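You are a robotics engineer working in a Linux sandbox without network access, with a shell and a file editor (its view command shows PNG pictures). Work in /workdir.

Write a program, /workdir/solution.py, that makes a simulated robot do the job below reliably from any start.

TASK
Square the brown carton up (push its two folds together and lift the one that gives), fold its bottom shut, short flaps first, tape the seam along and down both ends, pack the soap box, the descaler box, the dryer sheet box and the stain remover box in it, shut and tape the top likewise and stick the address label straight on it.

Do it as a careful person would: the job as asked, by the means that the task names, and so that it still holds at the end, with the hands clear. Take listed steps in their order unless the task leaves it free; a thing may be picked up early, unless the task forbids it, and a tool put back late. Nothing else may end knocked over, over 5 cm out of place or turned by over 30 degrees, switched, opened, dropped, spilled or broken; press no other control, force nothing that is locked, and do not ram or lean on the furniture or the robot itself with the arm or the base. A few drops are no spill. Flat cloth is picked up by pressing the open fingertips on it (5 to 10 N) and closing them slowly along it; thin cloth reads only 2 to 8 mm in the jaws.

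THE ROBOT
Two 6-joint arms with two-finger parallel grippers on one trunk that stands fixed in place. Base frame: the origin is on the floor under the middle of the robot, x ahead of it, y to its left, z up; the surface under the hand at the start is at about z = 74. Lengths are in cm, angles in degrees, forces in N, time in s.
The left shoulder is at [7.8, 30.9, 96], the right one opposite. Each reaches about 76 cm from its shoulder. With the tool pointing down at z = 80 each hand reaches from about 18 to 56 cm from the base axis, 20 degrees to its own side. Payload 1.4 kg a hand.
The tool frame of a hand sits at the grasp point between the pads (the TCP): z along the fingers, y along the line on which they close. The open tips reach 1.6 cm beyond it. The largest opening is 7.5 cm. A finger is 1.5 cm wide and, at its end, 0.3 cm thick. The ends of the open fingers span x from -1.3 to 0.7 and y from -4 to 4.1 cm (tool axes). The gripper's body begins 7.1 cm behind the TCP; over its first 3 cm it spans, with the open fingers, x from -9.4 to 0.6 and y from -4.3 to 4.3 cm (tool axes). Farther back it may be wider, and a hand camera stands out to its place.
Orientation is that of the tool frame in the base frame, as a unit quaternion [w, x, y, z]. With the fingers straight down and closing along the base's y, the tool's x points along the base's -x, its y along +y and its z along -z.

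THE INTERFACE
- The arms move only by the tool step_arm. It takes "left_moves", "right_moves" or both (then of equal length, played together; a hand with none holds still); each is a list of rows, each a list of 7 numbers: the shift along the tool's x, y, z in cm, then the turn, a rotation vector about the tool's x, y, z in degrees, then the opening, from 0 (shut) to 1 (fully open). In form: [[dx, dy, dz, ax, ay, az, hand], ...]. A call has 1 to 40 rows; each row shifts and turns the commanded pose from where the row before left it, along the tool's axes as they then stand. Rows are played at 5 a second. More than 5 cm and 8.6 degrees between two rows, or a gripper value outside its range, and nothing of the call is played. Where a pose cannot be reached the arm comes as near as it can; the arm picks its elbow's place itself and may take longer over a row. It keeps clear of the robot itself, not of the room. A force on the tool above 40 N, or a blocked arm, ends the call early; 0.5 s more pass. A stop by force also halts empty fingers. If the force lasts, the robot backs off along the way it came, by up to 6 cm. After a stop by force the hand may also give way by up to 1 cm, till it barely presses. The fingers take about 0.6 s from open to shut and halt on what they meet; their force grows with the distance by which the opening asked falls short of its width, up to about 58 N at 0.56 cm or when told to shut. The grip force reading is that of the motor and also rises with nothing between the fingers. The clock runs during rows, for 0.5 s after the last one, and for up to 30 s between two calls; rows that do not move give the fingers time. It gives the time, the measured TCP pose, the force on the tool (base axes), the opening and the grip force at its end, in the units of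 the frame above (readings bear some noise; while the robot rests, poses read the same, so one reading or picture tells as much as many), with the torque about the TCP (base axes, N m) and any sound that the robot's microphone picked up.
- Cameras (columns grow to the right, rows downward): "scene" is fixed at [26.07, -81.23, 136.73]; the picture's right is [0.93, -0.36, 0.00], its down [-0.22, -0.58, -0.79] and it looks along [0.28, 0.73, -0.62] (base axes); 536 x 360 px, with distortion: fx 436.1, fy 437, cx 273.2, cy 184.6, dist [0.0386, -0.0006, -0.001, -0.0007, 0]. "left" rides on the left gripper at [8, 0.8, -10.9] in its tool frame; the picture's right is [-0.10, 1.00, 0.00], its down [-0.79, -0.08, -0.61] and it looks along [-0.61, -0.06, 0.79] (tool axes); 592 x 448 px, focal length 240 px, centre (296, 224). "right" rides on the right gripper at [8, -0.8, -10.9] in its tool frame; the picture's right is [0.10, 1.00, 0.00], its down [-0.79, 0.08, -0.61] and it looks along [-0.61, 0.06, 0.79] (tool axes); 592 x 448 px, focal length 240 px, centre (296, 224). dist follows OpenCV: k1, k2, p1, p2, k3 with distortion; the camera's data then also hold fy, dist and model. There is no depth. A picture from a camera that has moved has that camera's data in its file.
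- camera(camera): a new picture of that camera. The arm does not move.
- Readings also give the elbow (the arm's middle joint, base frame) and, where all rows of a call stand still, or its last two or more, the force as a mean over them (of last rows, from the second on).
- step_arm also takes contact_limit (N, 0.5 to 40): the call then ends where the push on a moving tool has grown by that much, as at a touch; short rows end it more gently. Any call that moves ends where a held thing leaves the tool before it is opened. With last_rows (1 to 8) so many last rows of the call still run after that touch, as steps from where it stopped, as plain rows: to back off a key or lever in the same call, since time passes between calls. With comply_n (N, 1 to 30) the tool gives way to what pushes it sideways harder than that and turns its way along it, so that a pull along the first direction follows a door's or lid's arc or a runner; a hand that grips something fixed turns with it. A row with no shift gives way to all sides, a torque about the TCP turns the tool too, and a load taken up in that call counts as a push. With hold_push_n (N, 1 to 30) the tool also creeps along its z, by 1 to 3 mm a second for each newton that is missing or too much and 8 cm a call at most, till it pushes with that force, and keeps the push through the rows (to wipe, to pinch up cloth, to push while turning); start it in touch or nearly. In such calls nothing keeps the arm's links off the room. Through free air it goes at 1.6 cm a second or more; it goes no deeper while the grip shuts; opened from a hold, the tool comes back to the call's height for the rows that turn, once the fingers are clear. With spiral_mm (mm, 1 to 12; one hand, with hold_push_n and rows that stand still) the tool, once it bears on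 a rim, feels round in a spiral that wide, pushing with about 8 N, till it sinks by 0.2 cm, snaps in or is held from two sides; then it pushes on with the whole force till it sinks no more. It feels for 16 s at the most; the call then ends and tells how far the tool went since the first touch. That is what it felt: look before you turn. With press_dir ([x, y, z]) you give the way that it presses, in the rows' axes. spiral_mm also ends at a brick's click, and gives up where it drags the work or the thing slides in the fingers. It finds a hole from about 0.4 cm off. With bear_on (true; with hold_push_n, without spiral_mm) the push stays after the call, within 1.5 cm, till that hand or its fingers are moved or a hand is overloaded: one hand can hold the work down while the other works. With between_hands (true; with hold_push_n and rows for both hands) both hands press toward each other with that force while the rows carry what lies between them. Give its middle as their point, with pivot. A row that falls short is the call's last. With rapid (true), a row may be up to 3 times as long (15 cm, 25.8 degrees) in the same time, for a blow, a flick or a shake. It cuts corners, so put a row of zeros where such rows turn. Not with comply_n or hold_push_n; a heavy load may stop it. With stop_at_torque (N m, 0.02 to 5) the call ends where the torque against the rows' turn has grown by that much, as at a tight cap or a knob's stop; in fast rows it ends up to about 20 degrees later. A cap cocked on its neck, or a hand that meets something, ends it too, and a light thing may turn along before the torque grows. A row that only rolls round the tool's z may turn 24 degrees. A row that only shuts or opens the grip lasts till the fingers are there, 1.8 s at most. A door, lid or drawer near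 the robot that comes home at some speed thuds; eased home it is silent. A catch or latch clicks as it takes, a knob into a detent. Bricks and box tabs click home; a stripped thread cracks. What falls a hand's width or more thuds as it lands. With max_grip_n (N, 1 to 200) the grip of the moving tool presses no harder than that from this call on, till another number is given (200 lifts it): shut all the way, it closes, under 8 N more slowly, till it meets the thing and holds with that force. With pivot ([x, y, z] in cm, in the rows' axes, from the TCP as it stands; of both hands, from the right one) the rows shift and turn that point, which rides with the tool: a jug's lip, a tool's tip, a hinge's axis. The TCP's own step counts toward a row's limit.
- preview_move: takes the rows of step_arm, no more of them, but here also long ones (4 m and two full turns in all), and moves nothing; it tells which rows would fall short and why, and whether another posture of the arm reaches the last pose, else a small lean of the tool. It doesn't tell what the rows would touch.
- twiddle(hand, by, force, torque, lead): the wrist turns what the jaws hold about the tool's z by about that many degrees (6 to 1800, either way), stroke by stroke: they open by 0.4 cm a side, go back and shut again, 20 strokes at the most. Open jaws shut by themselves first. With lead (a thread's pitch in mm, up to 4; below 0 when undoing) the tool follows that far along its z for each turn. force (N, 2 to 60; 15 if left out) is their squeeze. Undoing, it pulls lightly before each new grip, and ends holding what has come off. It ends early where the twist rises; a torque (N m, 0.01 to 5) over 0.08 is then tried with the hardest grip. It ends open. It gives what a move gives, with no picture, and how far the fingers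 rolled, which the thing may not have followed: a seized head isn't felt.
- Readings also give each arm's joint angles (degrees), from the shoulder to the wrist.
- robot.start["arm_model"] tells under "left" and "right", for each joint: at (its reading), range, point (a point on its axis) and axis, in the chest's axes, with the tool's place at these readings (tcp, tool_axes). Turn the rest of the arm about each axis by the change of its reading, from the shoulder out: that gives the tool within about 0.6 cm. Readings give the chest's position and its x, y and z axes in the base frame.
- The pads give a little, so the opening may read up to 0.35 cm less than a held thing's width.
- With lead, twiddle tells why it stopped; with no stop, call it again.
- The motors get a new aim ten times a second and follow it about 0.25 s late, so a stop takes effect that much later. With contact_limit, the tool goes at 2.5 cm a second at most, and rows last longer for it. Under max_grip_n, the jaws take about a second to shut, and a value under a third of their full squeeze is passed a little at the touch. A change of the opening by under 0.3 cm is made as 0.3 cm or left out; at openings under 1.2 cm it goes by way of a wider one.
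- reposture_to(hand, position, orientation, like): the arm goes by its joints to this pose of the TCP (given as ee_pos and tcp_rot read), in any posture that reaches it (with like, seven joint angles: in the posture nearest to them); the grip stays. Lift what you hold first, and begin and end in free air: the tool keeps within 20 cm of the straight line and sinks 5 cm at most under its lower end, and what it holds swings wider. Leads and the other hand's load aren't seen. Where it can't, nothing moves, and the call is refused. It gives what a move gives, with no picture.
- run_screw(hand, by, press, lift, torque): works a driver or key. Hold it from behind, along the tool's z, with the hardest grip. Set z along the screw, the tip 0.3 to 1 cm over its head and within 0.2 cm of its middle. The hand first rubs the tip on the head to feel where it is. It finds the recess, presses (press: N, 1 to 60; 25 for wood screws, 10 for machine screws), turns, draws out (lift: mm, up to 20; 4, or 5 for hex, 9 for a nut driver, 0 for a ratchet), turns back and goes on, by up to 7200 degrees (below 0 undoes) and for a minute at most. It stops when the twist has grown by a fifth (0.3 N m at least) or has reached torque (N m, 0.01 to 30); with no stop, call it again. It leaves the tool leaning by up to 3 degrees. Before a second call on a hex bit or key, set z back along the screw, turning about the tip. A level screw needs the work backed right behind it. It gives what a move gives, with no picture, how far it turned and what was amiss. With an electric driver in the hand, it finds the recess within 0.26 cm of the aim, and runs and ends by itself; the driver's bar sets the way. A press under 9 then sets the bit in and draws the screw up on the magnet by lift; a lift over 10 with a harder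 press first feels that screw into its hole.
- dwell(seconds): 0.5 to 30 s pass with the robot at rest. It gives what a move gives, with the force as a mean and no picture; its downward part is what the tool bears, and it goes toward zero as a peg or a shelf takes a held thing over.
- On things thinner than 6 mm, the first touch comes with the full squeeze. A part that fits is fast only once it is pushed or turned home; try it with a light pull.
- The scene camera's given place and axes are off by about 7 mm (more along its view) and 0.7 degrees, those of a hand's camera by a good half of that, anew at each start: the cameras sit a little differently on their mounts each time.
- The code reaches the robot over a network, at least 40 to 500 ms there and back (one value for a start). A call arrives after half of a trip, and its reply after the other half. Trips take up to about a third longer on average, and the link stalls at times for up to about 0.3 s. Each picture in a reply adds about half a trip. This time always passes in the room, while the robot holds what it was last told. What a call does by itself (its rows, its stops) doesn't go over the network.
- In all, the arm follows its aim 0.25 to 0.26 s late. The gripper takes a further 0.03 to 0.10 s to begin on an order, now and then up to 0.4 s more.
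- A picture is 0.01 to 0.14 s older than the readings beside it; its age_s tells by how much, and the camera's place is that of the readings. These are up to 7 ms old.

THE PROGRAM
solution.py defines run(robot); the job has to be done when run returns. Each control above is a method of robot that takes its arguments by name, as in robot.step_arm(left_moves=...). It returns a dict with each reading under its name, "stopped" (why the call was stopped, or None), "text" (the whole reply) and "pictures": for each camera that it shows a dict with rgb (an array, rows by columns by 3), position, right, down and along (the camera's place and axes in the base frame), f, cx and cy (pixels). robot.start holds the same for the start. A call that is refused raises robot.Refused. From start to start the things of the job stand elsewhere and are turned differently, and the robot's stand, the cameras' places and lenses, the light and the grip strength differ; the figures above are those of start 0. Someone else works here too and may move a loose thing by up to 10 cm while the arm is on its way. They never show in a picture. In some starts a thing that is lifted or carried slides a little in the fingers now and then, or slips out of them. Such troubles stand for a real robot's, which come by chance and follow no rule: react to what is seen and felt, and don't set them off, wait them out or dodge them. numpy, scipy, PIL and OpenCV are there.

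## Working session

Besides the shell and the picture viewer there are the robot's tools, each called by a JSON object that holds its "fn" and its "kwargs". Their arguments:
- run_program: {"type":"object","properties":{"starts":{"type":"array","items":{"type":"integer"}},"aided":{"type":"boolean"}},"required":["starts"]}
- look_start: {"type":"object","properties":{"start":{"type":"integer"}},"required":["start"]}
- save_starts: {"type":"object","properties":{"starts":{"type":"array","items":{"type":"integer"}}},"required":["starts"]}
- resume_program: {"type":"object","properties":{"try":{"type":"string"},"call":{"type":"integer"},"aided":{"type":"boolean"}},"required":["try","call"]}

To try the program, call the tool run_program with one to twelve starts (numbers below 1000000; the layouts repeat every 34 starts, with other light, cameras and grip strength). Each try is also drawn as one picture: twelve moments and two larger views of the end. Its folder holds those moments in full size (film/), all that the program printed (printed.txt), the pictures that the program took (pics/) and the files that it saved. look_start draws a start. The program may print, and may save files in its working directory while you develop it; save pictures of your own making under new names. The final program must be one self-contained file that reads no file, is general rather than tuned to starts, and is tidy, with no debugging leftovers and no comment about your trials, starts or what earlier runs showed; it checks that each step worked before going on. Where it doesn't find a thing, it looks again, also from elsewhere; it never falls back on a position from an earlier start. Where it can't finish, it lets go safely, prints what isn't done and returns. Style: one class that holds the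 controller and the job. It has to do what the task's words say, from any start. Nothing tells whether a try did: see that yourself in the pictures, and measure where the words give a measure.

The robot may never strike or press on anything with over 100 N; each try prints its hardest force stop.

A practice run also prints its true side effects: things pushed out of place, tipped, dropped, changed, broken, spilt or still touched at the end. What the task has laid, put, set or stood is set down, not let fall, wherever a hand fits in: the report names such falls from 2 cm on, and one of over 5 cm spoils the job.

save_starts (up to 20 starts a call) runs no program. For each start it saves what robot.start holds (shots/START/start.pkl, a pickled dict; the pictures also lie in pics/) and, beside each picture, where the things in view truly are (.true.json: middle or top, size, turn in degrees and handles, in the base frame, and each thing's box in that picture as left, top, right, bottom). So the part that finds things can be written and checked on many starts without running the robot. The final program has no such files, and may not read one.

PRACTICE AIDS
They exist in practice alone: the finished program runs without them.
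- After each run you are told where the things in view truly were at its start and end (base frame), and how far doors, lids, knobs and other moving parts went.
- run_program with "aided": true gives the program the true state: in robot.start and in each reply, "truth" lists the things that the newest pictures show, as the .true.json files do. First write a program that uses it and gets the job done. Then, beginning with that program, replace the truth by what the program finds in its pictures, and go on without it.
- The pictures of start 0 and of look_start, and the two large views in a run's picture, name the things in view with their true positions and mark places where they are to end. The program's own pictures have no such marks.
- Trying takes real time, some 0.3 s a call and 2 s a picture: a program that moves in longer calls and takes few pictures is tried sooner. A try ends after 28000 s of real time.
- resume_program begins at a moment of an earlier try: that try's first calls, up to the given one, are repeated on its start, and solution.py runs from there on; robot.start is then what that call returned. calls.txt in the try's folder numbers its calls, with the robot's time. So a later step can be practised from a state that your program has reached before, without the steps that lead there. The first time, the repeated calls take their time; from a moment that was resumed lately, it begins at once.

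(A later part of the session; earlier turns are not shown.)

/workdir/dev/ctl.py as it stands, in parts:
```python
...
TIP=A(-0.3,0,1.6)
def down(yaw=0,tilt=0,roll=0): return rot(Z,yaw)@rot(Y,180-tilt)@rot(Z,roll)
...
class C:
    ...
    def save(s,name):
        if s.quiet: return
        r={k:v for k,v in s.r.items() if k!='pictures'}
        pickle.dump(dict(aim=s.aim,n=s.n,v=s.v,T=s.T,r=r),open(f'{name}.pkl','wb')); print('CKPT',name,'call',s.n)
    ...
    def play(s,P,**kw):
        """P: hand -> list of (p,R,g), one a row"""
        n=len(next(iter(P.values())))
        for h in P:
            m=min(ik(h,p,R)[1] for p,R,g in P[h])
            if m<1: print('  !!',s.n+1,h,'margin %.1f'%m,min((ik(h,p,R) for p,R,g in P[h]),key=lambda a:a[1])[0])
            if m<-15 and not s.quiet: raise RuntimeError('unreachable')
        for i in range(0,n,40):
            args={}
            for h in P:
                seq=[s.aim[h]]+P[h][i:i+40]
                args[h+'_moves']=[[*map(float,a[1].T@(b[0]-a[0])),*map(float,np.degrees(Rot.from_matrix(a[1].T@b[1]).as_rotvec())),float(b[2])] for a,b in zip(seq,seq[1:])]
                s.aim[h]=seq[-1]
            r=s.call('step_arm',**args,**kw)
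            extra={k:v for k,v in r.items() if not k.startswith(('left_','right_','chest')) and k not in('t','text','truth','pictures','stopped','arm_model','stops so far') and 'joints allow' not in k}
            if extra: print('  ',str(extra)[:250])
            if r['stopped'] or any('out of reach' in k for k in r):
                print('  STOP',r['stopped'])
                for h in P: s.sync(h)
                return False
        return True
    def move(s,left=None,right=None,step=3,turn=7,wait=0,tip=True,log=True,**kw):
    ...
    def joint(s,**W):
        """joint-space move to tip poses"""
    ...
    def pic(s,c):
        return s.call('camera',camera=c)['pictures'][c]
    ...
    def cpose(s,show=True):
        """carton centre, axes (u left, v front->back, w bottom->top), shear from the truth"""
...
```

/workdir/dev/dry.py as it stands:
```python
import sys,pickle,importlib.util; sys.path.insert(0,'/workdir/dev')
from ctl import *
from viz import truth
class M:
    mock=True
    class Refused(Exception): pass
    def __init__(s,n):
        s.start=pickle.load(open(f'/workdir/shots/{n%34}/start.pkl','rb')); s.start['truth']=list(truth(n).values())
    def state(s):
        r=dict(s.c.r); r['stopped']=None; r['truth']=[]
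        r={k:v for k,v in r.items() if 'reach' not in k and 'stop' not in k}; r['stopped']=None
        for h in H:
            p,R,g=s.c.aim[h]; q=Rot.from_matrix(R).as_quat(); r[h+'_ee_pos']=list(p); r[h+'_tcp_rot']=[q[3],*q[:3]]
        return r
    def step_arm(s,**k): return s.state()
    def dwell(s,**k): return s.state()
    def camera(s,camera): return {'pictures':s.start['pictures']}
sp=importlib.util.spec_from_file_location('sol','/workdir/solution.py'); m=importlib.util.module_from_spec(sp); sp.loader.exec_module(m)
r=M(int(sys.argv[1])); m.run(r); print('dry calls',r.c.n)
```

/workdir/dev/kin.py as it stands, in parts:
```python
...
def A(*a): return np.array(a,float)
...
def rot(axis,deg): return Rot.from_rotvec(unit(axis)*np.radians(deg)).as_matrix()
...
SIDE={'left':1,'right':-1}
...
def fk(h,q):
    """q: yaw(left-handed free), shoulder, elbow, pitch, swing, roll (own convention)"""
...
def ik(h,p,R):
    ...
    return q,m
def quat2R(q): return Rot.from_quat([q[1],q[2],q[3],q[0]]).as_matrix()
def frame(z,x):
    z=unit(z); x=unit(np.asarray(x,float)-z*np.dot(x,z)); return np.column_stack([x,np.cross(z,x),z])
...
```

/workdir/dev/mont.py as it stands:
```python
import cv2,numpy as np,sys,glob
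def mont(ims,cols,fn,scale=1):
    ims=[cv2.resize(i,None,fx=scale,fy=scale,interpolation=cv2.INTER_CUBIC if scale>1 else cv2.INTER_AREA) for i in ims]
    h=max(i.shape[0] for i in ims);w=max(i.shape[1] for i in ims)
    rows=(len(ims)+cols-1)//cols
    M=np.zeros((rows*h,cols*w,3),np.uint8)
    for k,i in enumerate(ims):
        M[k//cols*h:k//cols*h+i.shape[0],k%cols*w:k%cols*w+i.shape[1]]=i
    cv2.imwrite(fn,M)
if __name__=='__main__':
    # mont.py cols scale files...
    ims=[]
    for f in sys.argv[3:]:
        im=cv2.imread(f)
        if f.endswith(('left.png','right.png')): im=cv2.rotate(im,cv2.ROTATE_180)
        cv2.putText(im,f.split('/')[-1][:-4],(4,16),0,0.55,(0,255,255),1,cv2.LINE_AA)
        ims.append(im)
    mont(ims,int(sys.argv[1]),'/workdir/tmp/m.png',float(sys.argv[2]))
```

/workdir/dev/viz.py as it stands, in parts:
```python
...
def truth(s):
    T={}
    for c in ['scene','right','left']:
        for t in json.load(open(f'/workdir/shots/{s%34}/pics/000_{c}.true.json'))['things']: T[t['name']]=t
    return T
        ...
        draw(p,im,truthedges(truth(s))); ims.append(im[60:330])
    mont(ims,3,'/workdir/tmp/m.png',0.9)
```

{"fn": "resume_program", "kwargs": {"try": "012_start3", "call": 54, "aided": true}}

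```text
start 3: the program ran to its end; ended at 132 s after 13 calls; force stops 0; side effects: none; picture: runs/018_start3/film.png
truly, at the start (base frame, cm): brown carton middle [42.4, -1.5, 74.2], turned -90.0 degrees; soap box middle [29.6, 16.2, 75.6], turned 169.0 degrees; brown carton inside top [37.9, -1.5, 81.8], turned -90.0 degrees; descaler box middle [44.7, 35.2, 76.1], turned 68.0 degrees; dryer sheet box middle [46.5, 22.9, 75.8], turned 116.0 degrees; stain remover box middle [57.9, 13.4, 75.8], turned -13.0 degrees; address label middle [56.9, 25.5, 81.5], turned -90.0 degrees; brown carton back bottom flap middle [33.5, -16.5, 75.1], turned to 0.0 degrees (shut 90.0, open 0.0); brown carton front bottom flap middle [33.5, -1.5, 74.2], turned to 0.0 degrees (shut 90.0, open 0.0); brown carton left bottom flap middle [33.9, 1.5, 74.8], turned to 0.0 degrees (shut 90.0, open 0.0); brown carton right bottom flap middle [33.9, -19.5, 74.4], turned to -0.0 degrees (shut 90.0, open 0.0); brown carton back wall middle [42.4, -16.5, 75.1], turned to 178.0 degrees (shut 90.0, open 0.0); brown carton left wall middle [42.4, 1.5, 74.8], turned to 2.0 degrees (shut 90.0, open 0.0); brown carton right wall middle [42.4, -19.5, 74.4], turned to 2.0 degrees (shut 90.0, open 0.0); brown carton back top flap middle [51.3, -16.5, 75.1], turned to 0.0 degrees (shut 90.0, open 0.0); brown carton front top flap middle [51.3, -1.5, 74.2], turned to 0.0 degrees (shut 90.0, open 0.0)
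truly, at the end (base frame, cm): brown carton middle [46.0, 1.6, 74.2], turned -91.0 degrees; soap box middle [29.4, 17.0, 75.6], turned 176.0 degrees; descaler box middle [44.7, 35.2, 76.1], turned 68.0 degrees; dryer sheet box middle [46.5, 22.9, 75.8], turned 116.0 degrees; stain remover box middle [58.2, 14.3, 75.8], turned -22.0 degrees; address label middle [56.9, 25.5, 81.5], turned -90.0 degrees; brown carton back bottom flap middle [37.1, -0.9, 89.3], turned to 0.3 degrees (shut 90.0, open 0.0); brown carton back wall middle [46.0, -1.0, 89.3], turned to 100.1 degrees (shut 90.0, open 0.0); brown carton left bottom flap middle [37.7, 11.0, 81.8], turned to 1.3 degrees (shut 90.0, open 0.0); brown carton right bottom flap middle [37.4, -10.3, 81.7], turned to -0.0 degrees (shut 90.0, open 0.0); brown carton left wall middle [46.1, 11.0, 81.8], turned to 79.9 degrees (shut 90.0, open 0.0); brown carton right wall middle [45.9, -10.4, 81.7], turned to 79.9 degrees (shut 90.0, open 0.0); brown carton back top flap middle [54.9, -1.1, 89.3], turned to 0.0 degrees (shut 90.0, open 0.0); brown carton left top flap middle [54.6, 10.8, 81.8], turned to 1.4 degrees (shut 90.0, open 0.0); brown carton right top flap middle [54.4, -10.5, 81.7], turned to -0.0 degrees (shut 90.0, open 0.0); brown carton front bottom flap middle [37.2, 1.7, 74.2], turned to 0.3 degrees (shut 90.0, open 0.0)
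truly, parts that move: brown carton back bottom flap turns from 90 (shut) to 0 (open) degrees: 0 at the start, 0 to 0.4 on the way, 0.3 at the end; brown carton front bottom flap turns from 90 (shut) to 0 (open) degrees: 0 at the start, 0 to 0.3 on the way, 0.3 at the end; brown carton left bottom flap turns from 90 (shut) to 0 (open) degrees: 0 at the start, 0 to 1.3 on the way, 1.3 at the end; brown carton right bottom flap turns from 90 (shut) to 0 (open) degrees: -0 at the start, -0 to -0 on the way, -0 at the end; brown carton back wall turns from 90 (shut) to 0 (open) degrees: 178 at the start, 98.1 to 178 on the way, 100.1 at the end; brown carton left wall turns from 90 (shut) to 0 (open) degrees: 2 at the start, 2 to 81.9 on the way, 79.9 at the end; brown carton right wall turns from 90 (shut) to 0 (open) degrees: 2 at the start, 2 to 81.9 on the way, 79.9 at the end; brown carton back top flap turns from 90 (shut) to 0 (open) degrees: 0 at the start, 0 to 0 on the way, 0 at the end
   86.8] e[0. 0. 0.] 0d F[-1.  0.  1.] g4.47
   carton c[41.4  0.2 81.8] yaw -2 u_z -0 w_el 0 shear -8 n11 bB:0 bt:0 fB:0 lB:1 lt:1 rB:-0 rt:-0
   {'left hand out of reach, approached as far as the arm can': "row 1 (row 1: the arm would meet the robot's body; short by 1.2 cm and 1.0 degrees)", 'right hand out of reach, approached as far as the arm can': "row 1 (row 1: the arm would meet the rob
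  STOP None
#58 L tip[27.4 11.3 86.7] e[0. 0. 0.] 0d F[ 0. -2.  0.] g4.49 R tip[26.7 -9.9 86.8] e[0. 0. 0.] 0d F[1. 0. 1.] g4.47
   carton c[41.4  0.2 81.8] yaw -2 u_z -0 w_el 0 shear -8 n11 bB:0 bt:0 fB:0 lB:1 lt:1 rB:-0 rt:-0
   {'left hand out of reach, approached as far as the arm can': "row 1 (row 1: the arm would meet the robot's body; short by 2.6 cm and 1.0 degrees)", 'right hand out of reach, approached as far as the arm can': "row 1 (row 1: the arm would meet the rob
  STOP None
#59 L tip[27.3 11.2 86.7] e[0. 0. 0.] 0d F[0. 0. 2.] g3.21 R tip[ 26.6 -10.2  86.5] e[0. 0. 0.] 0d F[0. 0. 0.] g2.95
   carton c[41.4  0.2 81.8] yaw -2 u_z -0 w_el 0 shear -8 n11 bB:0 bt:0 fB:0 lB:1 lt:1 rB:-0 rt:-0
CKPT a call 59
#60 L tip[33.3 11.1 86.7] e[-0.1 -0.1 -0.1] 0d F[-0.  0.  1.] g0.00 R tip[32.8 -9.8 86.7] e[-0.   0.4 -0.1] 0d F[-1. -0.  1.] g0.00
   carton c[45.9  0.4 81.8] yaw -1 u_z 0 w_el 0 shear -9 n11 bB:0 bt:0 fB:0 lB:1 lt:1 rB:-0 rt:-0
#61 L tip[33.8 11.1 92.2] e[-0.1  0.  -0.1] 1d F[-1.  0. -2.] g0.00 R tip[33.2 -9.9 92.3] e[-0.1  0.2 -0. ] 0d F[-1. -0. -0.] g0.00
   carton c[46.   0.3 81.8] yaw -1 u_z 0 w_el 0 shear -10 n11 bB:0 bt:0 fB:0 lB:1 lt:1 rB:-0 rt:-0
#62 L tip[34.4 11.  97.8] e[-0.  -0.1 -0.1] 1d F[-1.  0.  0.] g0.00 R tip[ 33.8 -10.   97.9] e[0.  0.2 0. ] 1d F[-1.  0. -1.] g0.00
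   carton c[46.   0.3 81.8] yaw -1 u_z 0 w_el 0 shear -10 n11 bB:0 bt:0 fB:0 lB:1 lt:1 rB:-0 rt:-0
#64 L tip[34.5 11.1 95.1] e[ 0.1 -0.1 -0.1] 1d F[1. 0. 1.] g0.00 R tip[33.9 -9.9 95.3] e[0.  0.3 0.1] 1d F[0. 0. 0.] g0.00
   carton c[46.   0.3 81.8] yaw -1 u_z 0 w_el 0 shear -10 n10 bB:0 bt:0 fB:0 lB:1 lt:1 rB:-0
#65 L tip[34.5 11.1 95.1] e[ 0.1 -0.1 -0.1] 1d F[ 0. -0.  0.] g3.79 R tip[33.8 -9.9 95.3] e[0.  0.3 0.1] 1d F[-0. -0.  0.] g3.79
   carton c[46.   0.3 81.8] yaw -1 u_z 0 w_el 0 shear -10 n10 bB:0 bt:0 fB:0 lB:1 lt:1 rB:-0
#66 L tip[ 34.4  11.2 100.6] e[ 0.   0.  -0.4] 0d F[-1.  0.  0.] g3.79 R tip[ 33.9  -9.9 100.6] e[ 0.1  0.2 -0.4] 1d F[-0. -0. -1.] g3.79
   carton c[46.   0.3 81.8] yaw -1 u_z 0 w_el -0 shear -9 n10 bB:0 bt:0 lB:1 lt:1 rB:-0 rt:-0
CKPT b call 67
```

```bash
cd /workdir; cat > solution.py <<'E'
import sys; sys.path.insert(0,'/workdir/dev')
from ctl import *
def row(a,p,R): return [*map(float,a[1].T@(p-a[0])),*map(float,np.degrees(Rot.from_matrix(a[1].T@R).as_rotvec())),1.0]
def rows(h,a,q1,n=12):
    q0=ik(h,a[0],a[1])[0]; seq=[a]+[fk(h,q0+(q1-q0)*k/n)[:2] for k in range(1,n+1)]
    return [row(s,*t) for s,t in zip(seq,seq[1:])],[q0+(q1-q0)*k/n for k in range(n+1)]
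def run(robot):
    c=C(robot)
    c.joint(left=((36,38,98),down(10,20),1),right=((36,-38,98),down(-10,20),1))
    rng=np.random.default_rng(0); D=[]
    def sample(h,lo,hi):
        while True:
            p=rng.uniform(lo,hi); R=down(rng.uniform(-90,90),rng.uniform(-10,90),rng.uniform(-115,115))
            q,m=ik(h,p,R)
            if m>5: return q
    for i in range(150):
        q=sample('right',(8,-35,74),(26,5,100)); r,Q=rows('right',c.aim['right'],q,40)
        try: o=robot.preview_move(right_moves=r)
        except robot.Refused as e: print(e); continue
        D.append(dict(Q={'right':Q},text=o['text']))
        if i<4: print(o['text'][:600])
    for i in range(250):
        p=rng.uniform((30,-15,78),(48,10,100))
        W={h:rows(h,c.aim[h],sample(h,p-4,p+4),40) for h in H}
        try: o=robot.preview_move(left_moves=W['left'][0],right_moves=W['right'][0])
        except robot.Refused as e: print(e); continue
        D.append(dict(Q={h:W[h][1] for h in H},text=o['text']))
        if i<3: print(o['text'][:600])
    pickle.dump(D,open('prev.pkl','wb'))
E
```

```text
(no output)
```

{"fn": "run_program", "kwargs": {"starts": [3]}}

```text
start 3: the program ran to its end; ended at 38 s after 401 calls; force stops 0; side effects: none; picture: runs/019_start3/film.png
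truly, at the start (base frame, cm): brown carton middle [42.4, -1.5, 74.2], turned -90.0 degrees; soap box middle [29.6, 16.2, 75.6], turned 169.0 degrees; brown carton inside top [37.9, -1.5, 81.8], turned -90.0 degrees; descaler box middle [44.7, 35.2, 76.1], turned 68.0 degrees; dryer sheet box middle [46.5, 22.9, 75.8], turned 116.0 degrees; stain remover box middle [57.9, 13.4, 75.8], turned -13.0 degrees; address label middle [56.9, 25.5, 81.5], turned -90.0 degrees; brown carton back bottom flap middle [33.5, -16.5, 75.1], turned to 0.0 degrees (shut 90.0, open 0.0); brown carton front bottom flap middle [33.5, -1.5, 74.2], turned to 0.0 degrees (shut 90.0, open 0.0); brown carton left bottom flap middle [33.9, 1.5, 74.8], turned to 0.0 degrees (shut 90.0, open 0.0); brown carton right bottom flap middle [33.9, -19.5, 74.4], turned to -0.0 degrees (shut 90.0, open 0.0); brown carton back wall middle [42.4, -16.5, 75.1], turned to 178.0 degrees (shut 90.0, open 0.0); brown carton left wall middle [42.4, 1.5, 74.8], turned to 2.0 degrees (shut 90.0, open 0.0); brown carton right wall middle [42.4, -19.5, 74.4], turned to 2.0 degrees (shut 90.0, open 0.0); brown carton back top flap middle [51.3, -16.5, 75.1], turned to 0.0 degrees (shut 90.0, open 0.0); brown carton front top flap middle [51.3, -1.5, 74.2], turned to 0.0 degrees (shut 90.0, open 0.0)
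truly, at the end (base frame, cm): brown carton middle [42.4, -1.5, 74.2], turned -90.0 degrees; soap box middle [29.6, 16.2, 75.6], turned 169.0 degrees; brown carton inside top [37.9, -1.5, 81.8], turned -90.0 degrees; descaler box middle [44.7, 35.2, 76.1], turned 68.0 degrees; dryer sheet box middle [46.5, 22.9, 75.8], turned 116.0 degrees; stain remover box middle [57.9, 13.4, 75.8], turned -13.0 degrees; address label middle [56.9, 25.5, 81.5], turned -90.0 degrees; red tape gun middle [47.3, -41.1, 76.9], turned 10.0 degrees; pump housing middle [37.5, 56.0, 77.2], turned -90.0 degrees; brown carton right bottom flap middle [33.9, -19.5, 74.4], turned to -0.0 degrees (shut 90.0, open 0.0); brown carton right wall middle [42.4, -19.5, 74.4], turned to 2.0 degrees (shut 90.0, open 0.0); brown carton back bottom flap middle [33.5, -16.5, 75.1], turned to 0.0 degrees (shut 90.0, open 0.0); brown carton back wall middle [42.4, -16.5, 75.1], turned to 178.0 degrees (shut 90.0, open 0.0); scrap tray middle [49.4, 57.0, 75.2], turned -90.0 degrees; label feeder middle [59.5, 25.5, 77.7], turned -90.0 degrees; brown carton back top flap middle [51.3, -16.5, 75.1], turned to 0.0 degrees (shut 90.0, open 0.0)
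truly, parts that move: brown carton back bottom flap turns from 90 (shut) to 0 (open) degrees: 0 at the start, 0 to 0 on the way, 0 at the end; brown carton front bottom flap turns from 90 (shut) to 0 (open) degrees: 0 at the start, 0 to 0 on the way, 0 at the end; brown carton left bottom flap turns from 90 (shut) to 0 (open) degrees: 0 at the start, 0 to 0 on the way, 0 at the end; brown carton right bottom flap turns from 90 (shut) to 0 (open) degrees: -0 at the start, -0 to -0 on the way, -0 at the end; brown carton back wall turns from 90 (shut) to 0 (open) degrees: 178 at the start, 178 to 178 on the way, 178 at the end; brown carton left wall turns from 90 (shut) to 0 (open) degrees: 2 at the start, 2 to 2 on the way, 2 at the end; brown carton right wall turns from 90 (shut) to 0 (open) degrees: 2 at the start, 2 to 2 on the way, 2 at the end; brown carton back top flap turns from 90 (shut) to 0 (open) degrees: 0 at the start, 0 to 0 on the way, 0 at the end
#1 L tip[36.2 37.9 97.9] e[ 0.2 -0.1 -0.1] 0d F[ 1. -1.  0.] g7.50 R tip[ 36.1 -38.1  98.2] e[ 0.1 -0.1  0.2] 0d F[-1.  1.  1.] g7.50
right hand would fall short: row 29, 30, 31, 32, 33, 34, 35, 36, 37, 38, 39, 40 (row 29: the arm would meet the robot's body; short by 0.5 cm and 4.0 degrees; no clear posture reaches the last pose from here)
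every row is in reach
right hand would fall short: row 35, 36, 37, 38, 39, 40 (row 35: the arm would meet the robot's body; short by 0.6 cm and 1.0 degrees; no clear posture reaches the last pose from here)
every row is in reach
left hand would fall short: row 39, 40 (row 39: the arm would meet the other arm; short by 0.5 cm and 1.0 degrees; another posture of the arm reaches the last pose)
right hand would fall short: row 40 (row 40: the arm would meet the other arm; short by 0.7 cm and 2.0 degrees; another posture of the arm reaches the last pose)
every row is in reach
every row is in reach
```

```bash
cd /workdir; cat > dev/fitcol.py <<'E'
import sys,pickle,re; sys.path.insert(0,'/workdir/dev')
from ctl import *
from scipy.optimize import least_squares
D=pickle.load(open('/workdir/runs/019_start3/prev.pkl','rb'))
import collections
print(collections.Counter(tuple(re.findall(r'row \d+: ([^;]*);',d['text'])) for d in D))
def pts(h,q):
    p,R,(el,j4,w)=fk(h,q)
    loc=[(-0.5,3.5,0),(-0.5,-3.5,0),(-2.5,3.5,-4),(-2.5,-3.5,-4),(-4.4,3,-8.5),(-4.4,-3,-8.5),(-4.4,0,-12),(8,0,-11),(2.5,0,-12)]
    return np.array([p+R@A(*l) for l in loc]+[w,j4,(j4*2+el)/3])
grp=np.array([0,0,1,1,2,2,3,4,5,6,7,8])
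body=[];arm=[]
for d in D:
    m=[(int(a),b) for a,b in re.findall(r'\(row (\d+): ([^;]*);',d['text'])]
    k,why=min(m) if m else (41,'')
    Q=d['Q']
    if len(Q)==1:
        for j in range(max(k-7,1),min(k,41),2): body.append((pts('right',Q['right'][j]),0))
        if 'body' in why: body.append((pts('right',Q['right'][k]),1))
    else:
        for j in range(max(k-3,1),min(k,41)): arm.append((pts('left',Q['left'][j]),pts('right',Q['right'][j]),0))
        if 'other' in why: arm.append((pts('left',Q['left'][k]),pts('right',Q['right'][k]),1))
P=np.array([b[0] for b in body]); y=np.array([b[1] for b in body])
def cb(x):
    d=np.stack([P[...,0]-x[0],P[...,2]-x[1],x[2]-P[...,2]],-1)
    return (np.linalg.norm(np.maximum(d,0),axis=-1)+np.minimum(d.max(-1),0)-x[3:][grp]).min(1)
r0=A(1.5,2.5,3.5,4,3,2.5,4,4,3)
o=least_squares(lambda x:np.r_[np.maximum(0,cb(x)*(2*y-1)+0.1)*(1+y),0.1*(x[3:]-r0)],np.r_[12,89,84,r0],loss='soft_l1')
c=cb(o.x); print(o.x,len(y),y.sum(),np.percentile(c[y==1],[5,50,90,100]),np.percentile(c[y==0],[0,2,10]))
L=np.array([a[0] for a in arm]);Rr=np.array([a[1] for a in arm]);y2=np.array([a[2] for a in arm])
Dm=np.linalg.norm(L[:,:,None]-Rr[:,None],axis=-1)
ca=lambda x:(Dm-x[grp][:,None]-x[grp][None]).min((1,2))
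o=least_squares(lambda x:np.r_[np.maximum(0,ca(x)*(2*y2-1)+0.1)*(1+y2),0.1*(x-r0)],r0,loss='soft_l1')
c=ca(o.x); print(o.x,len(y2),y2.sum(),np.percentile(c[y2==1],[5,50,90,100]),np.percentile(c[y2==0],[0,2,10]))
E
python dev/fitcol.py
```

```text
Counter({(): 193, ('the arm would meet the other arm', 'the arm would meet the other arm'): 102, ("the arm would meet the robot's body",): 74, ('the arm would meet the other arm',): 31})
[18.4 90.1 73.5 -0.4 -1.4  2.1  0.6 -1.6  1.   1.9  4.   3. ] 672 72 [-2.6 -0.9  2.2  6.4] [-2.  -1.4 -0.1]
[ 0.3  0.9  1.9  1.2 -1.1 -0.7  6.4  1.4 -0.1] 883 133 [-2.4 -0.2  1.8  5.6] [-11.3  -5.6  -0.9]
```

```bash
cd /workdir; cat >> dev/fitcol.py <<'E'
import matplotlib; matplotlib.use('Agg'); import matplotlib.pyplot as plt
fig,ax=plt.subplots(2,2,figsize=(13,10))
for b,l in body:
    for a,j in((ax[0,0],2),(ax[0,1],1)):
        if l==0: a.plot(b[:,0],b[:,j],'.',c='g',ms=1.5)
for b,l in body:
    if l:
        k=np.argmin(np.maximum(b[:,0]-14,b[:,2]-90))
        for a,j in((ax[1,0],2),(ax[1,1],1)): a.text(b[k,0],b[k,j],str(k),color='r'); a.plot(b[k,0],b[k,j],'.')
for a in ax.ravel(): a.grid(); a.set_xlim(0,30)
plt.savefig('/workdir/tmp/m.png',dpi=80)
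E
python dev/fitcol.py >/dev/null 2>tmp/err; tail -3 tmp/err
```

```text
    import matplotlib; matplotlib.use('Agg'); import matplotlib.pyplot as plt
    ^^^^^^^^^^^^^^^^^
ModuleNotFoundError: No module named 'matplotlib'
```

```bash
cd /workdir; python - <<'E'
s=open('dev/fitcol.py').read().split('import matplotlib')[0]
s+='''
im=np.full((900,1400,3),255,np.uint8)
def pt(x,z,k=0): return (int(x*22)+700*k+20,int((112-z)*22) if k==0 else int((-z+10)*15))
for b,l in body:
    if l==0:
        for j,p in enumerate(b):
            cv2.circle(im,pt(p[0],p[2]),1,(0,160,0),-1)
            if p[2]<93: cv2.circle(im,pt(p[0],p[1],1),1,(0,160,0),-1)
for b,l in body:
    if l:
        k=np.argmin(np.maximum(b[:,0]-14,b[:,2]-90))
        cv2.putText(im,str(k),pt(b[k,0],b[k,2]),0,0.45,(0,0,255)); cv2.putText(im,str(k),pt(b[k,0],b[k,1],1),0,0.45,(0,0,255))
for x in range(0,31,5):
    for k in (0,1): cv2.putText(im,str(x),(pt(x,0,k)[0],12),0,0.5,(0,0,0))
for z in range(75,112,5): cv2.putText(im,str(z),pt(-1,z),0,0.5,(0,0,0))
for z in range(-45,10,5): cv2.putText(im,str(z),pt(-1,z,1),0,0.5,(0,0,0))
cv2.imwrite('/workdir/tmp/m.png',im)
'''
open('dev/fitcol.py','w').write(s)
E
python dev/fitcol.py >/dev/null
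```

```text
(no output)
```

View /workdir/tmp/m.png

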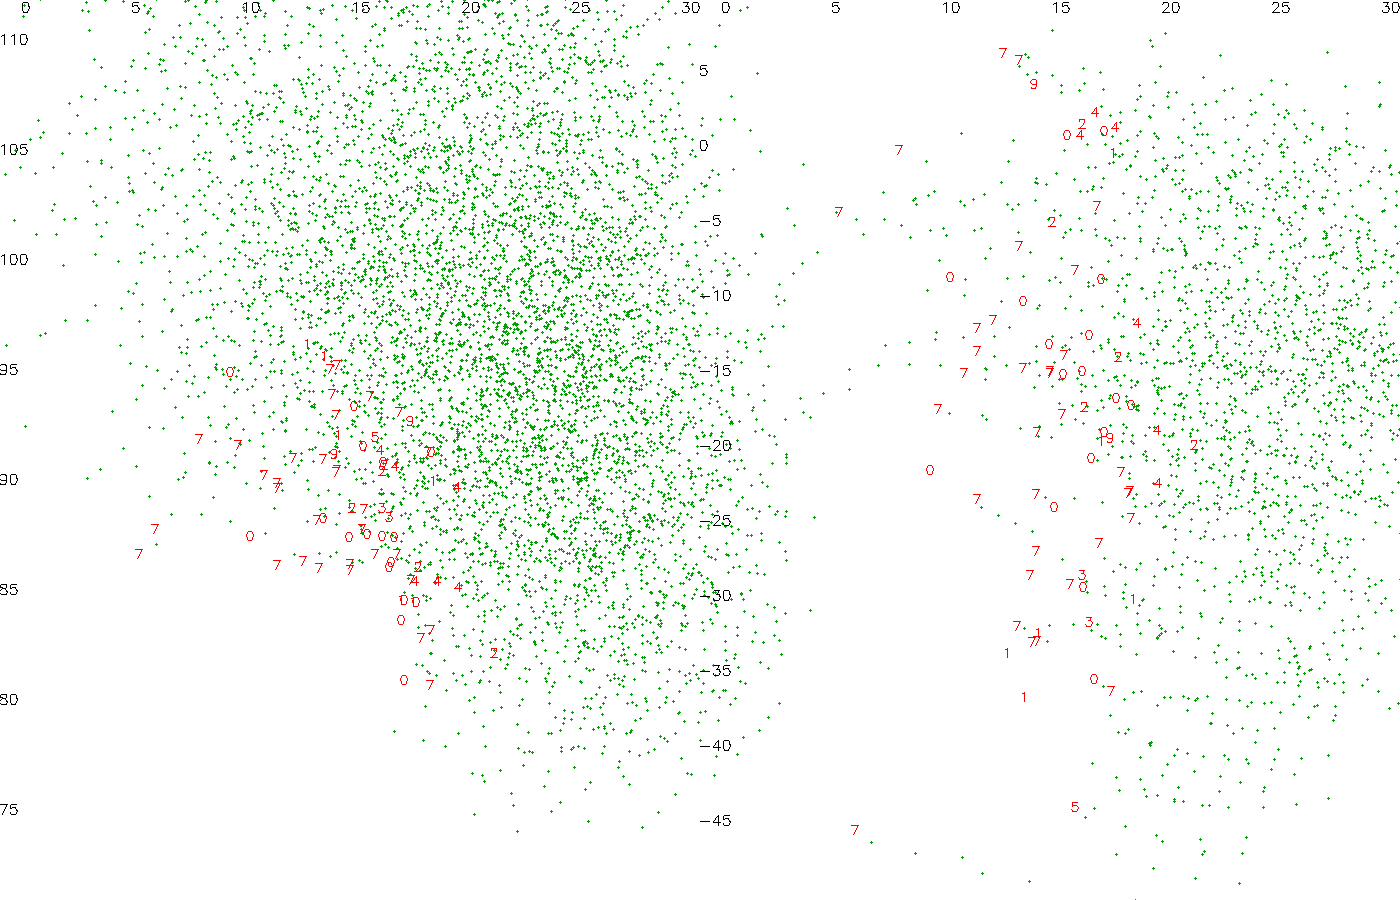

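```bash
cd /workdir; python - <<'E'
s=open('dev/fitcol.py').read().split('im=np.full')[0]
s=s.replace("loc=[(-0.5,3.5,0),(-0.5,-3.5,0),(-2.5,3.5,-4),(-2.5,-3.5,-4),(-4.4,3,-8.5),(-4.4,-3,-8.5),(-4.4,0,-12),(8,0,-11),(2.5,0,-12)]",
 "loc=[(-0.3,3.9,1),(-0.3,-3.9,1),(-2.3,4,-3.5),(-2.3,-4,-3.5),(-2,3,-8.3),(-2,-3,-8.3),(-6.8,3,-8.3),(-6.8,-3,-8.3),(-4.4,0,-12)]")
s=s.replace("[w,j4,(j4*2+el)/3]","[w,j4,(j4*2+el)/3,(w+j4)/2]").replace("grp=np.array([0,0,1,1,2,2,3,4,5,6,7,8])","grp=np.array([0,0,1,1,2,2,2,2,3,4,5,6,7])").replace("r0=A(1.5,2.5,3.5,4,3,2.5,4,4,3)","r0=A(1,2.5,3,4,4,4,3,3)").replace("np.r_[12,89,84,r0]","np.r_[15,89,86,r0]")
open('dev/fitcol.py','w').write(s)
E
python dev/fitcol.py
```

```text
Counter({(): 193, ('the arm would meet the other arm', 'the arm would meet the other arm'): 102, ("the arm would meet the robot's body",): 74, ('the arm would meet the other arm',): 31})
[ 30.7  80.3 103.3  16.3  16.2  16.3   4.   16.4   4.    3.   16.4] 672 72 [-0.2 -0.   0.2  0.6] [-0.2 -0.1 -0.1]
[ 0.8  0.9  1.1  2.5  6.4  0.7 -0.3  3. ] 883 133 [-2.  -0.2  2.3  8.3] [-11.2  -5.5  -0.8]
```

```bash
cd /workdir; python - <<'E'
s=open('dev/fitcol.py').read()
s=s.replace("0.1*(x[3:]-r0)]","0.7*(x-np.r_[15,89,86,r0])]").replace("0.1*(x-r0)]","0.7*(x-r0)]")
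s+='''
bad=np.argsort(np.where(y2==0,c,99))[:6]
for b in bad:
    i,j=np.unravel_index(np.argmin(Dm[b]-o.x[grp][:,None]-o.x[grp][None]),Dm[b].shape); print('free but',c[b].round(1),i,j,L[b,i],Rr[b,j])
bad=np.argsort(np.where(y2==1,-c,99))[:6]
for b in bad:
    i,j=np.unravel_index(np.argmin(Dm[b]-o.x[grp][:,None]-o.x[grp][None]),Dm[b].shape); print('hit but',c[b].round(1),i,j,L[b,i],Rr[b,j])
'''
open('dev/fitcol.py','w').write(s)
E
python dev/fitcol.py
```

```text
Counter({(): 193, ('the arm would meet the other arm', 'the arm would meet the other arm'): 102, ("the arm would meet the robot's body",): 74, ('the arm would meet the other arm',): 31})
[27.1 85.9 95.3  6.6  6.7  6.7  4.   7.7  4.   3.   3. ] 672 72 [-0.5 -0.   0.5  2.6] [-1.  -0.1 -0.1]
[0.8 0.9 1.1 2.7 6.4 1.  0.  3. ] 883 133 [-2.  -0.2  2.3  8.2] [-11.2  -5.5  -0.8]
free but -11.2 9 9 [ 29.5  -1.8 110.5] [ 28.3  -2.1 109.7]
free but -10.2 9 9 [ 30.3  -0.8 110.8] [ 29.   -2.9 109.9]
free but -8.7 9 9 [ 31.    0.1 111. ] [ 29.6  -3.7 110.1]
free but -8.5 9 9 [ 31.3 -10.7 102.7] [ 32.4  -6.8 103.9]
free but -7.8 9 9 [ 37.4 -10.5 102.8] [ 39.1  -6.  103.4]
free but -7.8 9 9 [ 34.5  -9.2 104.4] [ 36.2  -4.7 105.7]
hit but 8.2 1 3 [46.2 12.6 99.7] [ 43.    3.1 100.3]
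hit but 7.1 7 0 [42.2  4.9 85.4] [47.2 -2.5 85.3]
hit but 4.9 3 0 [42.3  1.3 91.4] [42.6 -5.3 91.7]
hit but 4.5 3 9 [ 42.    3.5 102.7] [ 33.3  -4.2 105. ]
hit but 4.4 7 9 [46.2  4.  99.7] [39.7 -5.8 99.6]
hit but 4.4 9 9 [ 41.    2.4 105.8] [32.1 -8.  95.6]
```

```bash
cd /workdir; cat >> dev/kin.py <<'E'
E
python - <<'E'
s=open('/workdir/dev/kin.py').read()
s=s.replace("def quat2R",'''HULL=A((-0.3,0,1,1),(-2.3,0,-3.5,2.5),(-2,2.5,-8.5,2.3),(-2,-2.5,-8.5,2.3),(-7,2.5,-8.5,2.3),(-7,-2.5,-8.5,2.3),(-4.4,0,-12,3.5),(8,0,-11.5,2.7),(2.5,0,-12.5,2),(-4.4,0,-16.6,4))
def spheres(h,p,R):
    q=ik(h,p,R)[0]; el,j4,w=fk(h,q)[2]
    return np.vstack([p+HULL[:,:3]@R.T,j4,(j4*2+el)/3]),np.r_[HULL[:,3],4,3]
def trunk_gap(h,p,R):
    S,r=spheres(h,p,R)
    return (np.hypot(np.maximum(S[:,0]-15.3,0),np.maximum(np.abs(S[:,2]-88.3)-1,0))-r).min()
def table_gap(h,p,R):
    S,r=spheres(h,p,R); return (S[2:,2]-r[2:]-74).min()
def arm_gap(l,r):
    a,ra=spheres('left',*l[:2]); b,rb=spheres('right',*r[:2])
    return (np.linalg.norm(a[:,None]-b[None],axis=2)-ra[:,None]-rb[None]).min()
def quat2R''')
open('/workdir/dev/kin.py','w').write(s)
s=open('/workdir/dev/ctl.py').read()
s=s.replace("        for i in range(0,n,40):\n","""            g=min(trunk_gap(h,p,R) for p,R,_ in P[h]); g2=min(table_gap(h,p,R) for p,R,_ in P[h])
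            if min(g,g2)<0.5: print('  !!',s.n+1,h,'trunk %.1f table %.1f'%(g,g2))
        g=min(arm_gap(*[P[h][k] if h in P else s.aim[h] for h in H]) for k in range(n))
        if g<1: print('  !!',s.n+1,'arms %.1f'%g)
        for i in range(0,n,40):
""")
open('/workdir/dev/ctl.py','w').write(s)
E
cat > solution.py <<'E'
import sys; sys.path.insert(0,'/workdir/dev')
from ctl import *
def run(robot):
    c=C(robot,'/workdir/runs/018_start3/b.pkl')
    o,Rc,sh=c.cpose()
    F=rot(Z,np.degrees(np.arctan2(-Rc[0,0],Rc[1,0])))
    def hands(o,tilt,yaw,g,back=0,dy=10.65):
        W={}
        for h,k in SIDE.items():
            R=F@down(-k*yaw,tilt); W[h]=(o+F@A(0,k*dy,0)-back*(R@Z*A(1,1,0.5)),R,g)
        return W
    p=o+F@A(-9.5,0,-1.5)
    c.move(**hands(p+A(0,0,12),40,25,0.8,8,11.5))
    c.move(**hands(p,58,25,0.8,6,11.5),wait=1); c.cpose()
    c.move(**hands(p,58,25,0.8,0,11.2),step=1.5,wait=1); c.cpose()
    c.move(**hands(p,58,25,0,0,11.5),wait=5,max_grip_n=6); c.cpose()
    c.save('a')
    for k in (1,2,3):
        c.move(**hands(p+F@A(k*0.5,0,6*k),58-19*k,25-25*k/3,0),step=1.5,turn=4,wait=1); c.cpose()
    c.pic('scene')
    q=A(p[0]+1.5,p[1],74+12.4+9.5)
    c.move(**hands(q,1,0,0),step=1,turn=4,wait=1); c.cpose()
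    c.move(**hands(q,1,0,0.5),step=1,turn=4,wait=3); c.cpose()
    c.move(**hands(q+A(0,0,5),10,0,0.5),step=1,turn=4,wait=1); c.cpose()
    c.pic('scene'); c.save('b')
E
python dev/dry.py 3
```

```text
  !! 69 left trunk 0.2 table 5.1
  !! 69 right trunk -0.3 table 5.1
  !! 74 left margin -0.0 [-27.9  31.8  59.3  88.   -0.5 -27.2]
  !! 74 right margin -0.2 [28.9 32.2 58.7 88.2  0.5 29.5]
dry calls 79
```

```bash
cd /workdir; sed -i 's/p,58,25,0.8,6,11.5/p,58,25,0.8,4.5,11.5/; s/58-19\*k,25-25\*k\/3/58-18*k,25-25*k\/3/' solution.py; python dev/dry.py 3
```

```text
  !! 69 right trunk 0.4 table 4.7
dry calls 79
```

{"fn": "resume_program", "kwargs": {"try": "018_start3", "call": 67, "aided": true}}

```text
start 3: the program ran to its end; ended at 150 s after 12 calls; force stops 0; side effects: none; picture: runs/020_start3/film.png
truly, at the start (base frame, cm): brown carton middle [42.4, -1.5, 74.2], turned -90.0 degrees; soap box middle [29.6, 16.2, 75.6], turned 169.0 degrees; brown carton inside top [37.9, -1.5, 81.8], turned -90.0 degrees; descaler box middle [44.7, 35.2, 76.1], turned 68.0 degrees; dryer sheet box middle [46.5, 22.9, 75.8], turned 116.0 degrees; stain remover box middle [57.9, 13.4, 75.8], turned -13.0 degrees; address label middle [56.9, 25.5, 81.5], turned -90.0 degrees; brown carton back bottom flap middle [33.5, -16.5, 75.1], turned to 0.0 degrees (shut 90.0, open 0.0); brown carton front bottom flap middle [33.5, -1.5, 74.2], turned to 0.0 degrees (shut 90.0, open 0.0); brown carton left bottom flap middle [33.9, 1.5, 74.8], turned to 0.0 degrees (shut 90.0, open 0.0); brown carton right bottom flap middle [33.9, -19.5, 74.4], turned to -0.0 degrees (shut 90.0, open 0.0); brown carton back wall middle [42.4, -16.5, 75.1], turned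 to 178.0 degrees (shut 90.0, open 0.0); brown carton left wall middle [42.4, 1.5, 74.8], turned to 2.0 degrees (shut 90.0, open 0.0); brown carton right wall middle [42.4, -19.5, 74.4], turned to 2.0 degrees (shut 90.0, open 0.0); brown carton back top flap middle [51.3, -16.5, 75.1], turned to 0.0 degrees (shut 90.0, open 0.0); brown carton front top flap middle [51.3, -1.5, 74.2], turned to 0.0 degrees (shut 90.0, open 0.0)
truly, at the end (base frame, cm): brown carton middle [50.4, 1.8, 74.2], turned -93.0 degrees; soap box middle [29.4, 17.0, 75.6], turned 176.0 degrees; descaler box middle [44.7, 35.2, 76.1], turned 68.0 degrees; dryer sheet box middle [46.5, 22.9, 75.8], turned 116.0 degrees; stain remover box middle [58.4, 14.8, 75.8], turned -15.0 degrees; address label middle [56.9, 25.5, 81.5], turned -90.0 degrees; brown carton back bottom flap middle [41.4, -0.1, 89.3], turned to 0.1 degrees (shut 90.0, open 0.0); brown carton back wall middle [50.2, -0.6, 89.3], turned to 99.3 degrees (shut 90.0, open 0.0); brown carton right bottom flap middle [41.2, -9.5, 81.7], turned to 1.3 degrees (shut 90.0, open 0.0); brown carton left bottom flap middle [42.4, 11.9, 81.8], turned to -1.3 degrees (shut 90.0, open 0.0); brown carton right wall middle [49.7, -10.0, 81.7], turned to 80.7 degrees (shut 90.0, open 0.0); brown carton left wall middle [50.9, 11.3, 81.8], turned to 80.7 degrees (shut 90.0, open 0.0); brown carton back top flap middle [59.1, -1.1, 89.3], turned to 0.0 degrees (shut 90.0, open 0.0); brown carton right top flap middle [58.2, -10.5, 81.7], turned to -0.0 degrees (shut 90.0, open 0.0); brown carton front bottom flap middle [41.5, 2.3, 74.2], turned to 0.3 degrees (shut 90.0, open 0.0); brown carton left top flap middle [59.4, 10.7, 81.8], turned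 to 1.4 degrees (shut 90.0, open 0.0)
truly, parts that move: brown carton back bottom flap turns from 90 (shut) to 0 (open) degrees: 0 at the start, 0 to 0.7 on the way, 0.1 at the end; brown carton front bottom flap turns from 90 (shut) to 0 (open) degrees: 0 at the start, 0 to 0.3 on the way, 0.3 at the end; brown carton left bottom flap turns from 90 (shut) to 0 (open) degrees: 0 at the start, -2 to 1.3 on the way, -1.3 at the end; brown carton right bottom flap turns from 90 (shut) to 0 (open) degrees: -0 at the start, -1.7 to 1.3 on the way, 1.3 at the end; brown carton back wall turns from 90 (shut) to 0 (open) degrees: 178 at the start, 98.1 to 178 on the way, 99.3 at the end; brown carton left wall turns from 90 (shut) to 0 (open) degrees: 2 at the start, 2 to 81.9 on the way, 80.7 at the end; brown carton right wall turns from 90 (shut) to 0 (open) degrees: 2 at the start, 2 to 81.9 on the way, 80.7 at the end; brown carton back top flap turns from 90 (shut) to 0 (open) degrees: 0 at the start, 0 to 0 on the way, 0 at the end
   carton c[46.   0.3 81.8] yaw -1 u_z 0 w_el -0 shear -9 n10 bB:0 bt:0 lB:1 lt:1 rB:-0 rt:-0
#68 L tip[32.1 14.  95.3] e[ 0.1 -0.2  0. ] 1d F[ 2. -2.  1.] g6.01 R tip[ 31.8 -12.8  95.4] e[0.1 0.4 0.1] 0d F[2. 0. 1.] g6.01
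  !! 69 right trunk 0.4 table 4.7
#69 L tip[33.4 13.6 81.5] e[0.2 0.  0. ] 0d F[-1. -0.  2.] g6.01 R tip[ 33.1 -12.1  81.7] e[0.1 0.5 0.2] 0d F[ 1.  0. -0.] g6.01
   carton c[46.   0.3 81.7] yaw -1 u_z 0 w_el -0 shear -10 n10 bB:0 fB:0 lB:1 lt:1 rB:-0 rt:-0
#70 L tip[36.6 11.7 80.2] e[-0.1  0.1 -0.1] 0d F[0. 0. 1.] g6.01 R tip[ 36.4 -10.4  80.3] e[ 0.   0.4 -0. ] 0d F[-1. -0.  1.] g6.01
   carton c[46.5  0.  81.7] yaw -2 u_z 0 w_el -0 shear -12 n10 bB:1 fB:0 lB:1 lt:1 rB:-0 rt:-0
#71 L tip[36.7 11.8 80.2] e[ 0.  -0.1 -0.1] 0d F[-1.  1. -0.] g2.93 R tip[ 36.6 -10.5  80.3] e[0.2 0.6 0. ] 1d F[-1. -0. -0.] g3.02
   carton c[47.4 -0.  81.7] yaw -2 u_z 0 w_el -0 shear -13 n10 bB:1 fB:0 lB:-2 lt:1 rB:-2 rt:-0
CKPT a call 71
#72 L tip[37.  11.2 86. ] e[-0.1  0.1 -0.3] 1d F[-1.  0. -0.] g0.00 R tip[36.8 -9.9 86.1] e[-0.1  0.3 -0.2] 1d F[-1. -1. -2.] g0.00
   carton c[50.2  0.6 81.8] yaw -3 u_z 0 w_el 0 shear -9 n11 bB:0 bt:0 fB:0 lB:-1 lt:1 rB:1 rt:-0
#73 L tip[37.6 11.1 92.3] e[-0.1  0.  -0. ] 1d F[-1.  1.  0.] g0.00 R tip[37.3 -9.9 92.3] e[-0.1  0.4 -0. ] 1d F[-2. -3. -1.] g0.00
   carton c[50.3  0.6 81.8] yaw -3 u_z 0 w_el 0 shear -9 n11 bB:0 bt:0 fB:0 lB:-1 lt:1 rB:1 rt:-0
#74 L tip[38.1 11.  98.3] e[-0.1 -0.   0. ] 1d F[-4.  2. -2.] g0.00 R tip[ 37.7 -10.   98.4] e[-0.2  0.3  0.1] 1d F[-1. -0.  0.] g0.00
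   carton c[50.3  0.6 81.8] yaw -3 u_z 0 w_el 0 shear -9 n11 bB:0 bt:0 fB:0 lB:-1 lt:1 rB:1 rt:-0
#76 L tip[38.1 11.  96.1] e[-0.  -0.1  0.2] 1d F[-2.  1. -0.] g0.00 R tip[37.9 -9.8 96.1] e[0.  0.5 0.2] 1d F[-1.  0.  0.] g0.00
   carton c[50.3  0.6 81.8] yaw -3 u_z 0 w_el 0 shear -9 n11 bB:0 bt:0 fB:0 lB:-1 lt:1 rB:1 rt:-0
#77 L tip[38.1 11.  96. ] e[-0.  -0.1  0.1] 1d F[-1. -0.  0.] g3.79 R tip[37.9 -9.8 96. ] e[0.  0.5 0.1] 1d F[ 0. -0. -0.] g3.79
   carton c[50.3  0.6 81.8] yaw -3 u_z 0 w_el 0 shear -9 n11 bB:0 bt:0 fB:0 lB:-1 lt:1 rB:1 rt:-0
#78 L tip[ 38.   11.1 100.6] e[-0.1  0.1 -0.3] 0d F[-0. -0.  1.] g3.79 R tip[ 38.   -9.9 100.5] e[ 0.1  0.4 -0.4] 1d F[1. 0. 1.] g3.79
   carton c[50.3  0.6 81.8] yaw -3 u_z 0 w_el 0 shear -9 n11 bB:0 bt:0 fB:0 lB:-1 lt:1 rB:1 rt:-0
CKPT b call 79
```

```bash
cd /workdir; cat > dev/tapekin.py <<'E'
import sys; sys.path.insert(0,'/workdir/dev')
from ctl import *
from viz import truth
import itertools
def grasp(t,rev):
    # tool axes in gun frame; t: tool z tilted toward the head
    R=down(0,t)
    return R@rot(Z,180) if rev else R
def gunR(yaw,lean):
    # travel direction at yaw (deg, base), handle leaning forward
    u=rot(Z,yaw)@X; xg=-(u*np.sin(np.radians(lean))+Z*np.cos(np.radians(lean)))
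    yg=-(u*np.cos(np.radians(lean))-Z*np.sin(np.radians(lean)))
    return np.column_stack([xg,yg,np.cross(xg,yg)])
if __name__=='__main__':
  G=[truth(s).get('red tape gun') for s in range(34)]; G=[g for g in G if g]
  print(len(G),np.array([g['handles'][0][:2]+[g['yaw']] for g in G]).T.round(0))
  for rev in (0,1):
    for t in (-20,0,20,35,50,65):
        Rg=grasp(t,rev); ms=[]
        for g in G:
            F=rot(Z,g['yaw']); p=A(*g['handles'][0])+F@A(3,0,-0.5)
            ms.append(ik('right',p,F@Rg)[1])
        res=[]
        for yaw in range(0,360,15):
          for x in (34,40,46):
            for y in (-24,-16,-8,0):
                m=99
                for top in (84.5,91.9):
                    for a,dz,lean in ((-12,-4,42),(-11,1.3,42),(11,1.3,42),(12,-6,42),(12,-6,20)):
                        Q=gunR(yaw,lean); r=A(x,y,top+dz)+rot(Z,yaw)@X*a
                        p=r-Q@A(20.5,-3.3,0.5); R=Q@Rg
                        m=min(m,ik('right',p,R)[1])
                        if m<0: break
                    if m<0: break
                if m>0: res.append((round(m),yaw,x,y))
        res.sort(reverse=True)
        print('rev',rev,'t',t,'pick',np.percentile(ms,[0,20,50]).round(0),len(res),res[:7])
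E
python dev/tapekin.py
```

```text
3 [[ 47.  43.  48.]
 [-52. -50. -51.]
 [ 22.  24.  15.]]
rev 0 t -20 pick [-43. -39. -32.] 0 []
rev 0 t 0 pick [-4.  5. 19.] 0 []
rev 0 t 20 pick [48. 49. 52.] 10 [(16, 195, 46, 0), (13, 180, 46, -16), (12, 195, 46, -8), (8, 195, 40, -8), (6, 210, 34, 0), (6, 180, 40, -16), (3, 195, 40, 0)]
rev 0 t 35 pick [60. 60. 61.] 13 [(21, 195, 46, -8), (18, 210, 40, 0), (15, 195, 46, 0), (13, 210, 34, 0), (12, 210, 46, 0), (11, 195, 40, -8), (9, 180, 46, -16)]
rev 0 t 50 pick [46. 47. 48.] 13 [(20, 210, 40, 0), (18, 210, 46, 0), (17, 195, 46, -8), (14, 195, 46, 0), (12, 210, 34, 0), (11, 195, 40, -8), (10, 180, 46, -16)]
rev 0 t 65 pick [33. 34. 36.] 14 [(20, 210, 46, 0), (18, 210, 40, 0), (17, 195, 46, -8), (15, 210, 34, 0), (15, 195, 40, -8), (12, 195, 46, -16), (12, 180, 46, -24)]
rev 1 t -20 pick [-25. -23. -18.] 0 []
rev 1 t 0 pick [-19. -16. -11.] 62 [(26, 105, 46, 0), (23, 135, 46, 0), (23, 120, 46, 0), (23, 90, 46, -8), (22, 105, 40, 0), (21, 105, 46, -8), (20, 120, 46, -8)]
rev 1 t 20 pick [-16. -12.  -7.] 74 [(44, 135, 46, 0), (43, 150, 46, 0), (38, 135, 46, -8), (37, 150, 40, 0), (36, 135, 40, 0), (35, 120, 46, -8), (32, 120, 46, -16)]
rev 1 t 35 pick [-16. -13.  -7.] 65 [(49, 150, 46, 0), (41, 150, 40, 0), (41, 135, 46, -16), (40, 150, 46, -8), (40, 135, 46, -8), (37, 165, 46, 0), (37, 165, 34, 0)]
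rev 1 t 50 pick [-20. -16. -10.] 53 [(47, 165, 46, 0), (41, 165, 40, 0), (41, 150, 46, -16), (39, 150, 46, -8), (38, 165, 40, -8), (37, 180, 34, 0), (36, 165, 46, -8)]
rev 1 t 65 pick [-30. -26. -19.] 42 [(29, 180, 46, 0), (29, 180, 46, -8), (28, 195, 40, 0), (28, 180, 40, 0), (27, 195, 46, 0), (27, 165, 46, -8), (27, 165, 46, -16)]
```

```bash
cd /workdir; cat > dev/flipkin.py <<'E'
import sys; sys.path.insert(0,'/workdir/dev')
from ctl import *
from viz import truth
def path(o,yaw,beta,psi,sgn,end):
    F=rot(Z,yaw); Q=rot(Y,beta)
    R0=Q@rot(Z,psi)@frame(X,sgn*Y)
    hinge=A(-5.05,0,7.6); p0=hinge+Q@A(-3.5,0,0)
    W=[(o+F@(p0-6*R0@Z),F@R0)]
    piv=A(12.4,0,-7.6)
    for k in np.linspace(0,1,5):
        W.append((o+F@(piv+rot(Y,90*k)@(p0-piv)+A(-19*k,0,0)),F@rot(Y,(end-beta)*k)@R0))
    return W
if __name__=='__main__':
  S=[truth(s)['brown carton'] for s in range(34) if 'brown carton' in truth(s)]
  print(len(S))
  for h in H:
   for beta in (0,15,30):
    for psi in (-60,-40,-20,0,20,40,60):
      for sgn in (1,-1):
        ms=[]
        for t in S:
            W=path(A(*t['centre'][:2],81.6),t['yaw']+90,beta,psi,sgn,85)
            ms.append(min(min(ik(h,p-R@TIP,R)[1],5*trunk_gap(h,p-R@TIP,R)) for p,R in W))
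        ms=np.array(ms)
        if (ms>2).sum()>10: print(h,beta,psi,sgn,(ms>2).sum(),''.join('#' if m>2 else '.' for m in ms))
  print(np.array([t['centre'][:2]+[t['yaw']+90] for t in S]).T.round(0))
E
python dev/flipkin.py
```

```text
28
left 30 -60 1 14 ..#..##....##.##...######..#
right 30 40 1 12 ..#.#...#.#...##.#.###.#..#.
right 30 60 1 13 .##..#.#..#...##.#.###.#..#.
[[ 52.  40.  42.  44.  43.  37.  43.  41.  43.  52.  47.  47.  40.  44.  44.  42.  52.  43.  50.  37.  40.  34.  45.  44.  47.  49.  47.  38.]
 [-20. -25.  -2.  -9. -19. -12.  -9. -22. -18. -22.  -6. -15. -17.  -7. -14.  -5. -16. -25. -15. -22.  -3. -17. -23. -12. -11. -17. -12. -15.]
 [  0. -14.   0. -20.   4.   0.  28. -11.   5.   0.   0.  16.  22. -27.   6.  10.   0.  -8.   3.   0.  10.  13.  32.   7.  28.   7.   0. -12.]]
```

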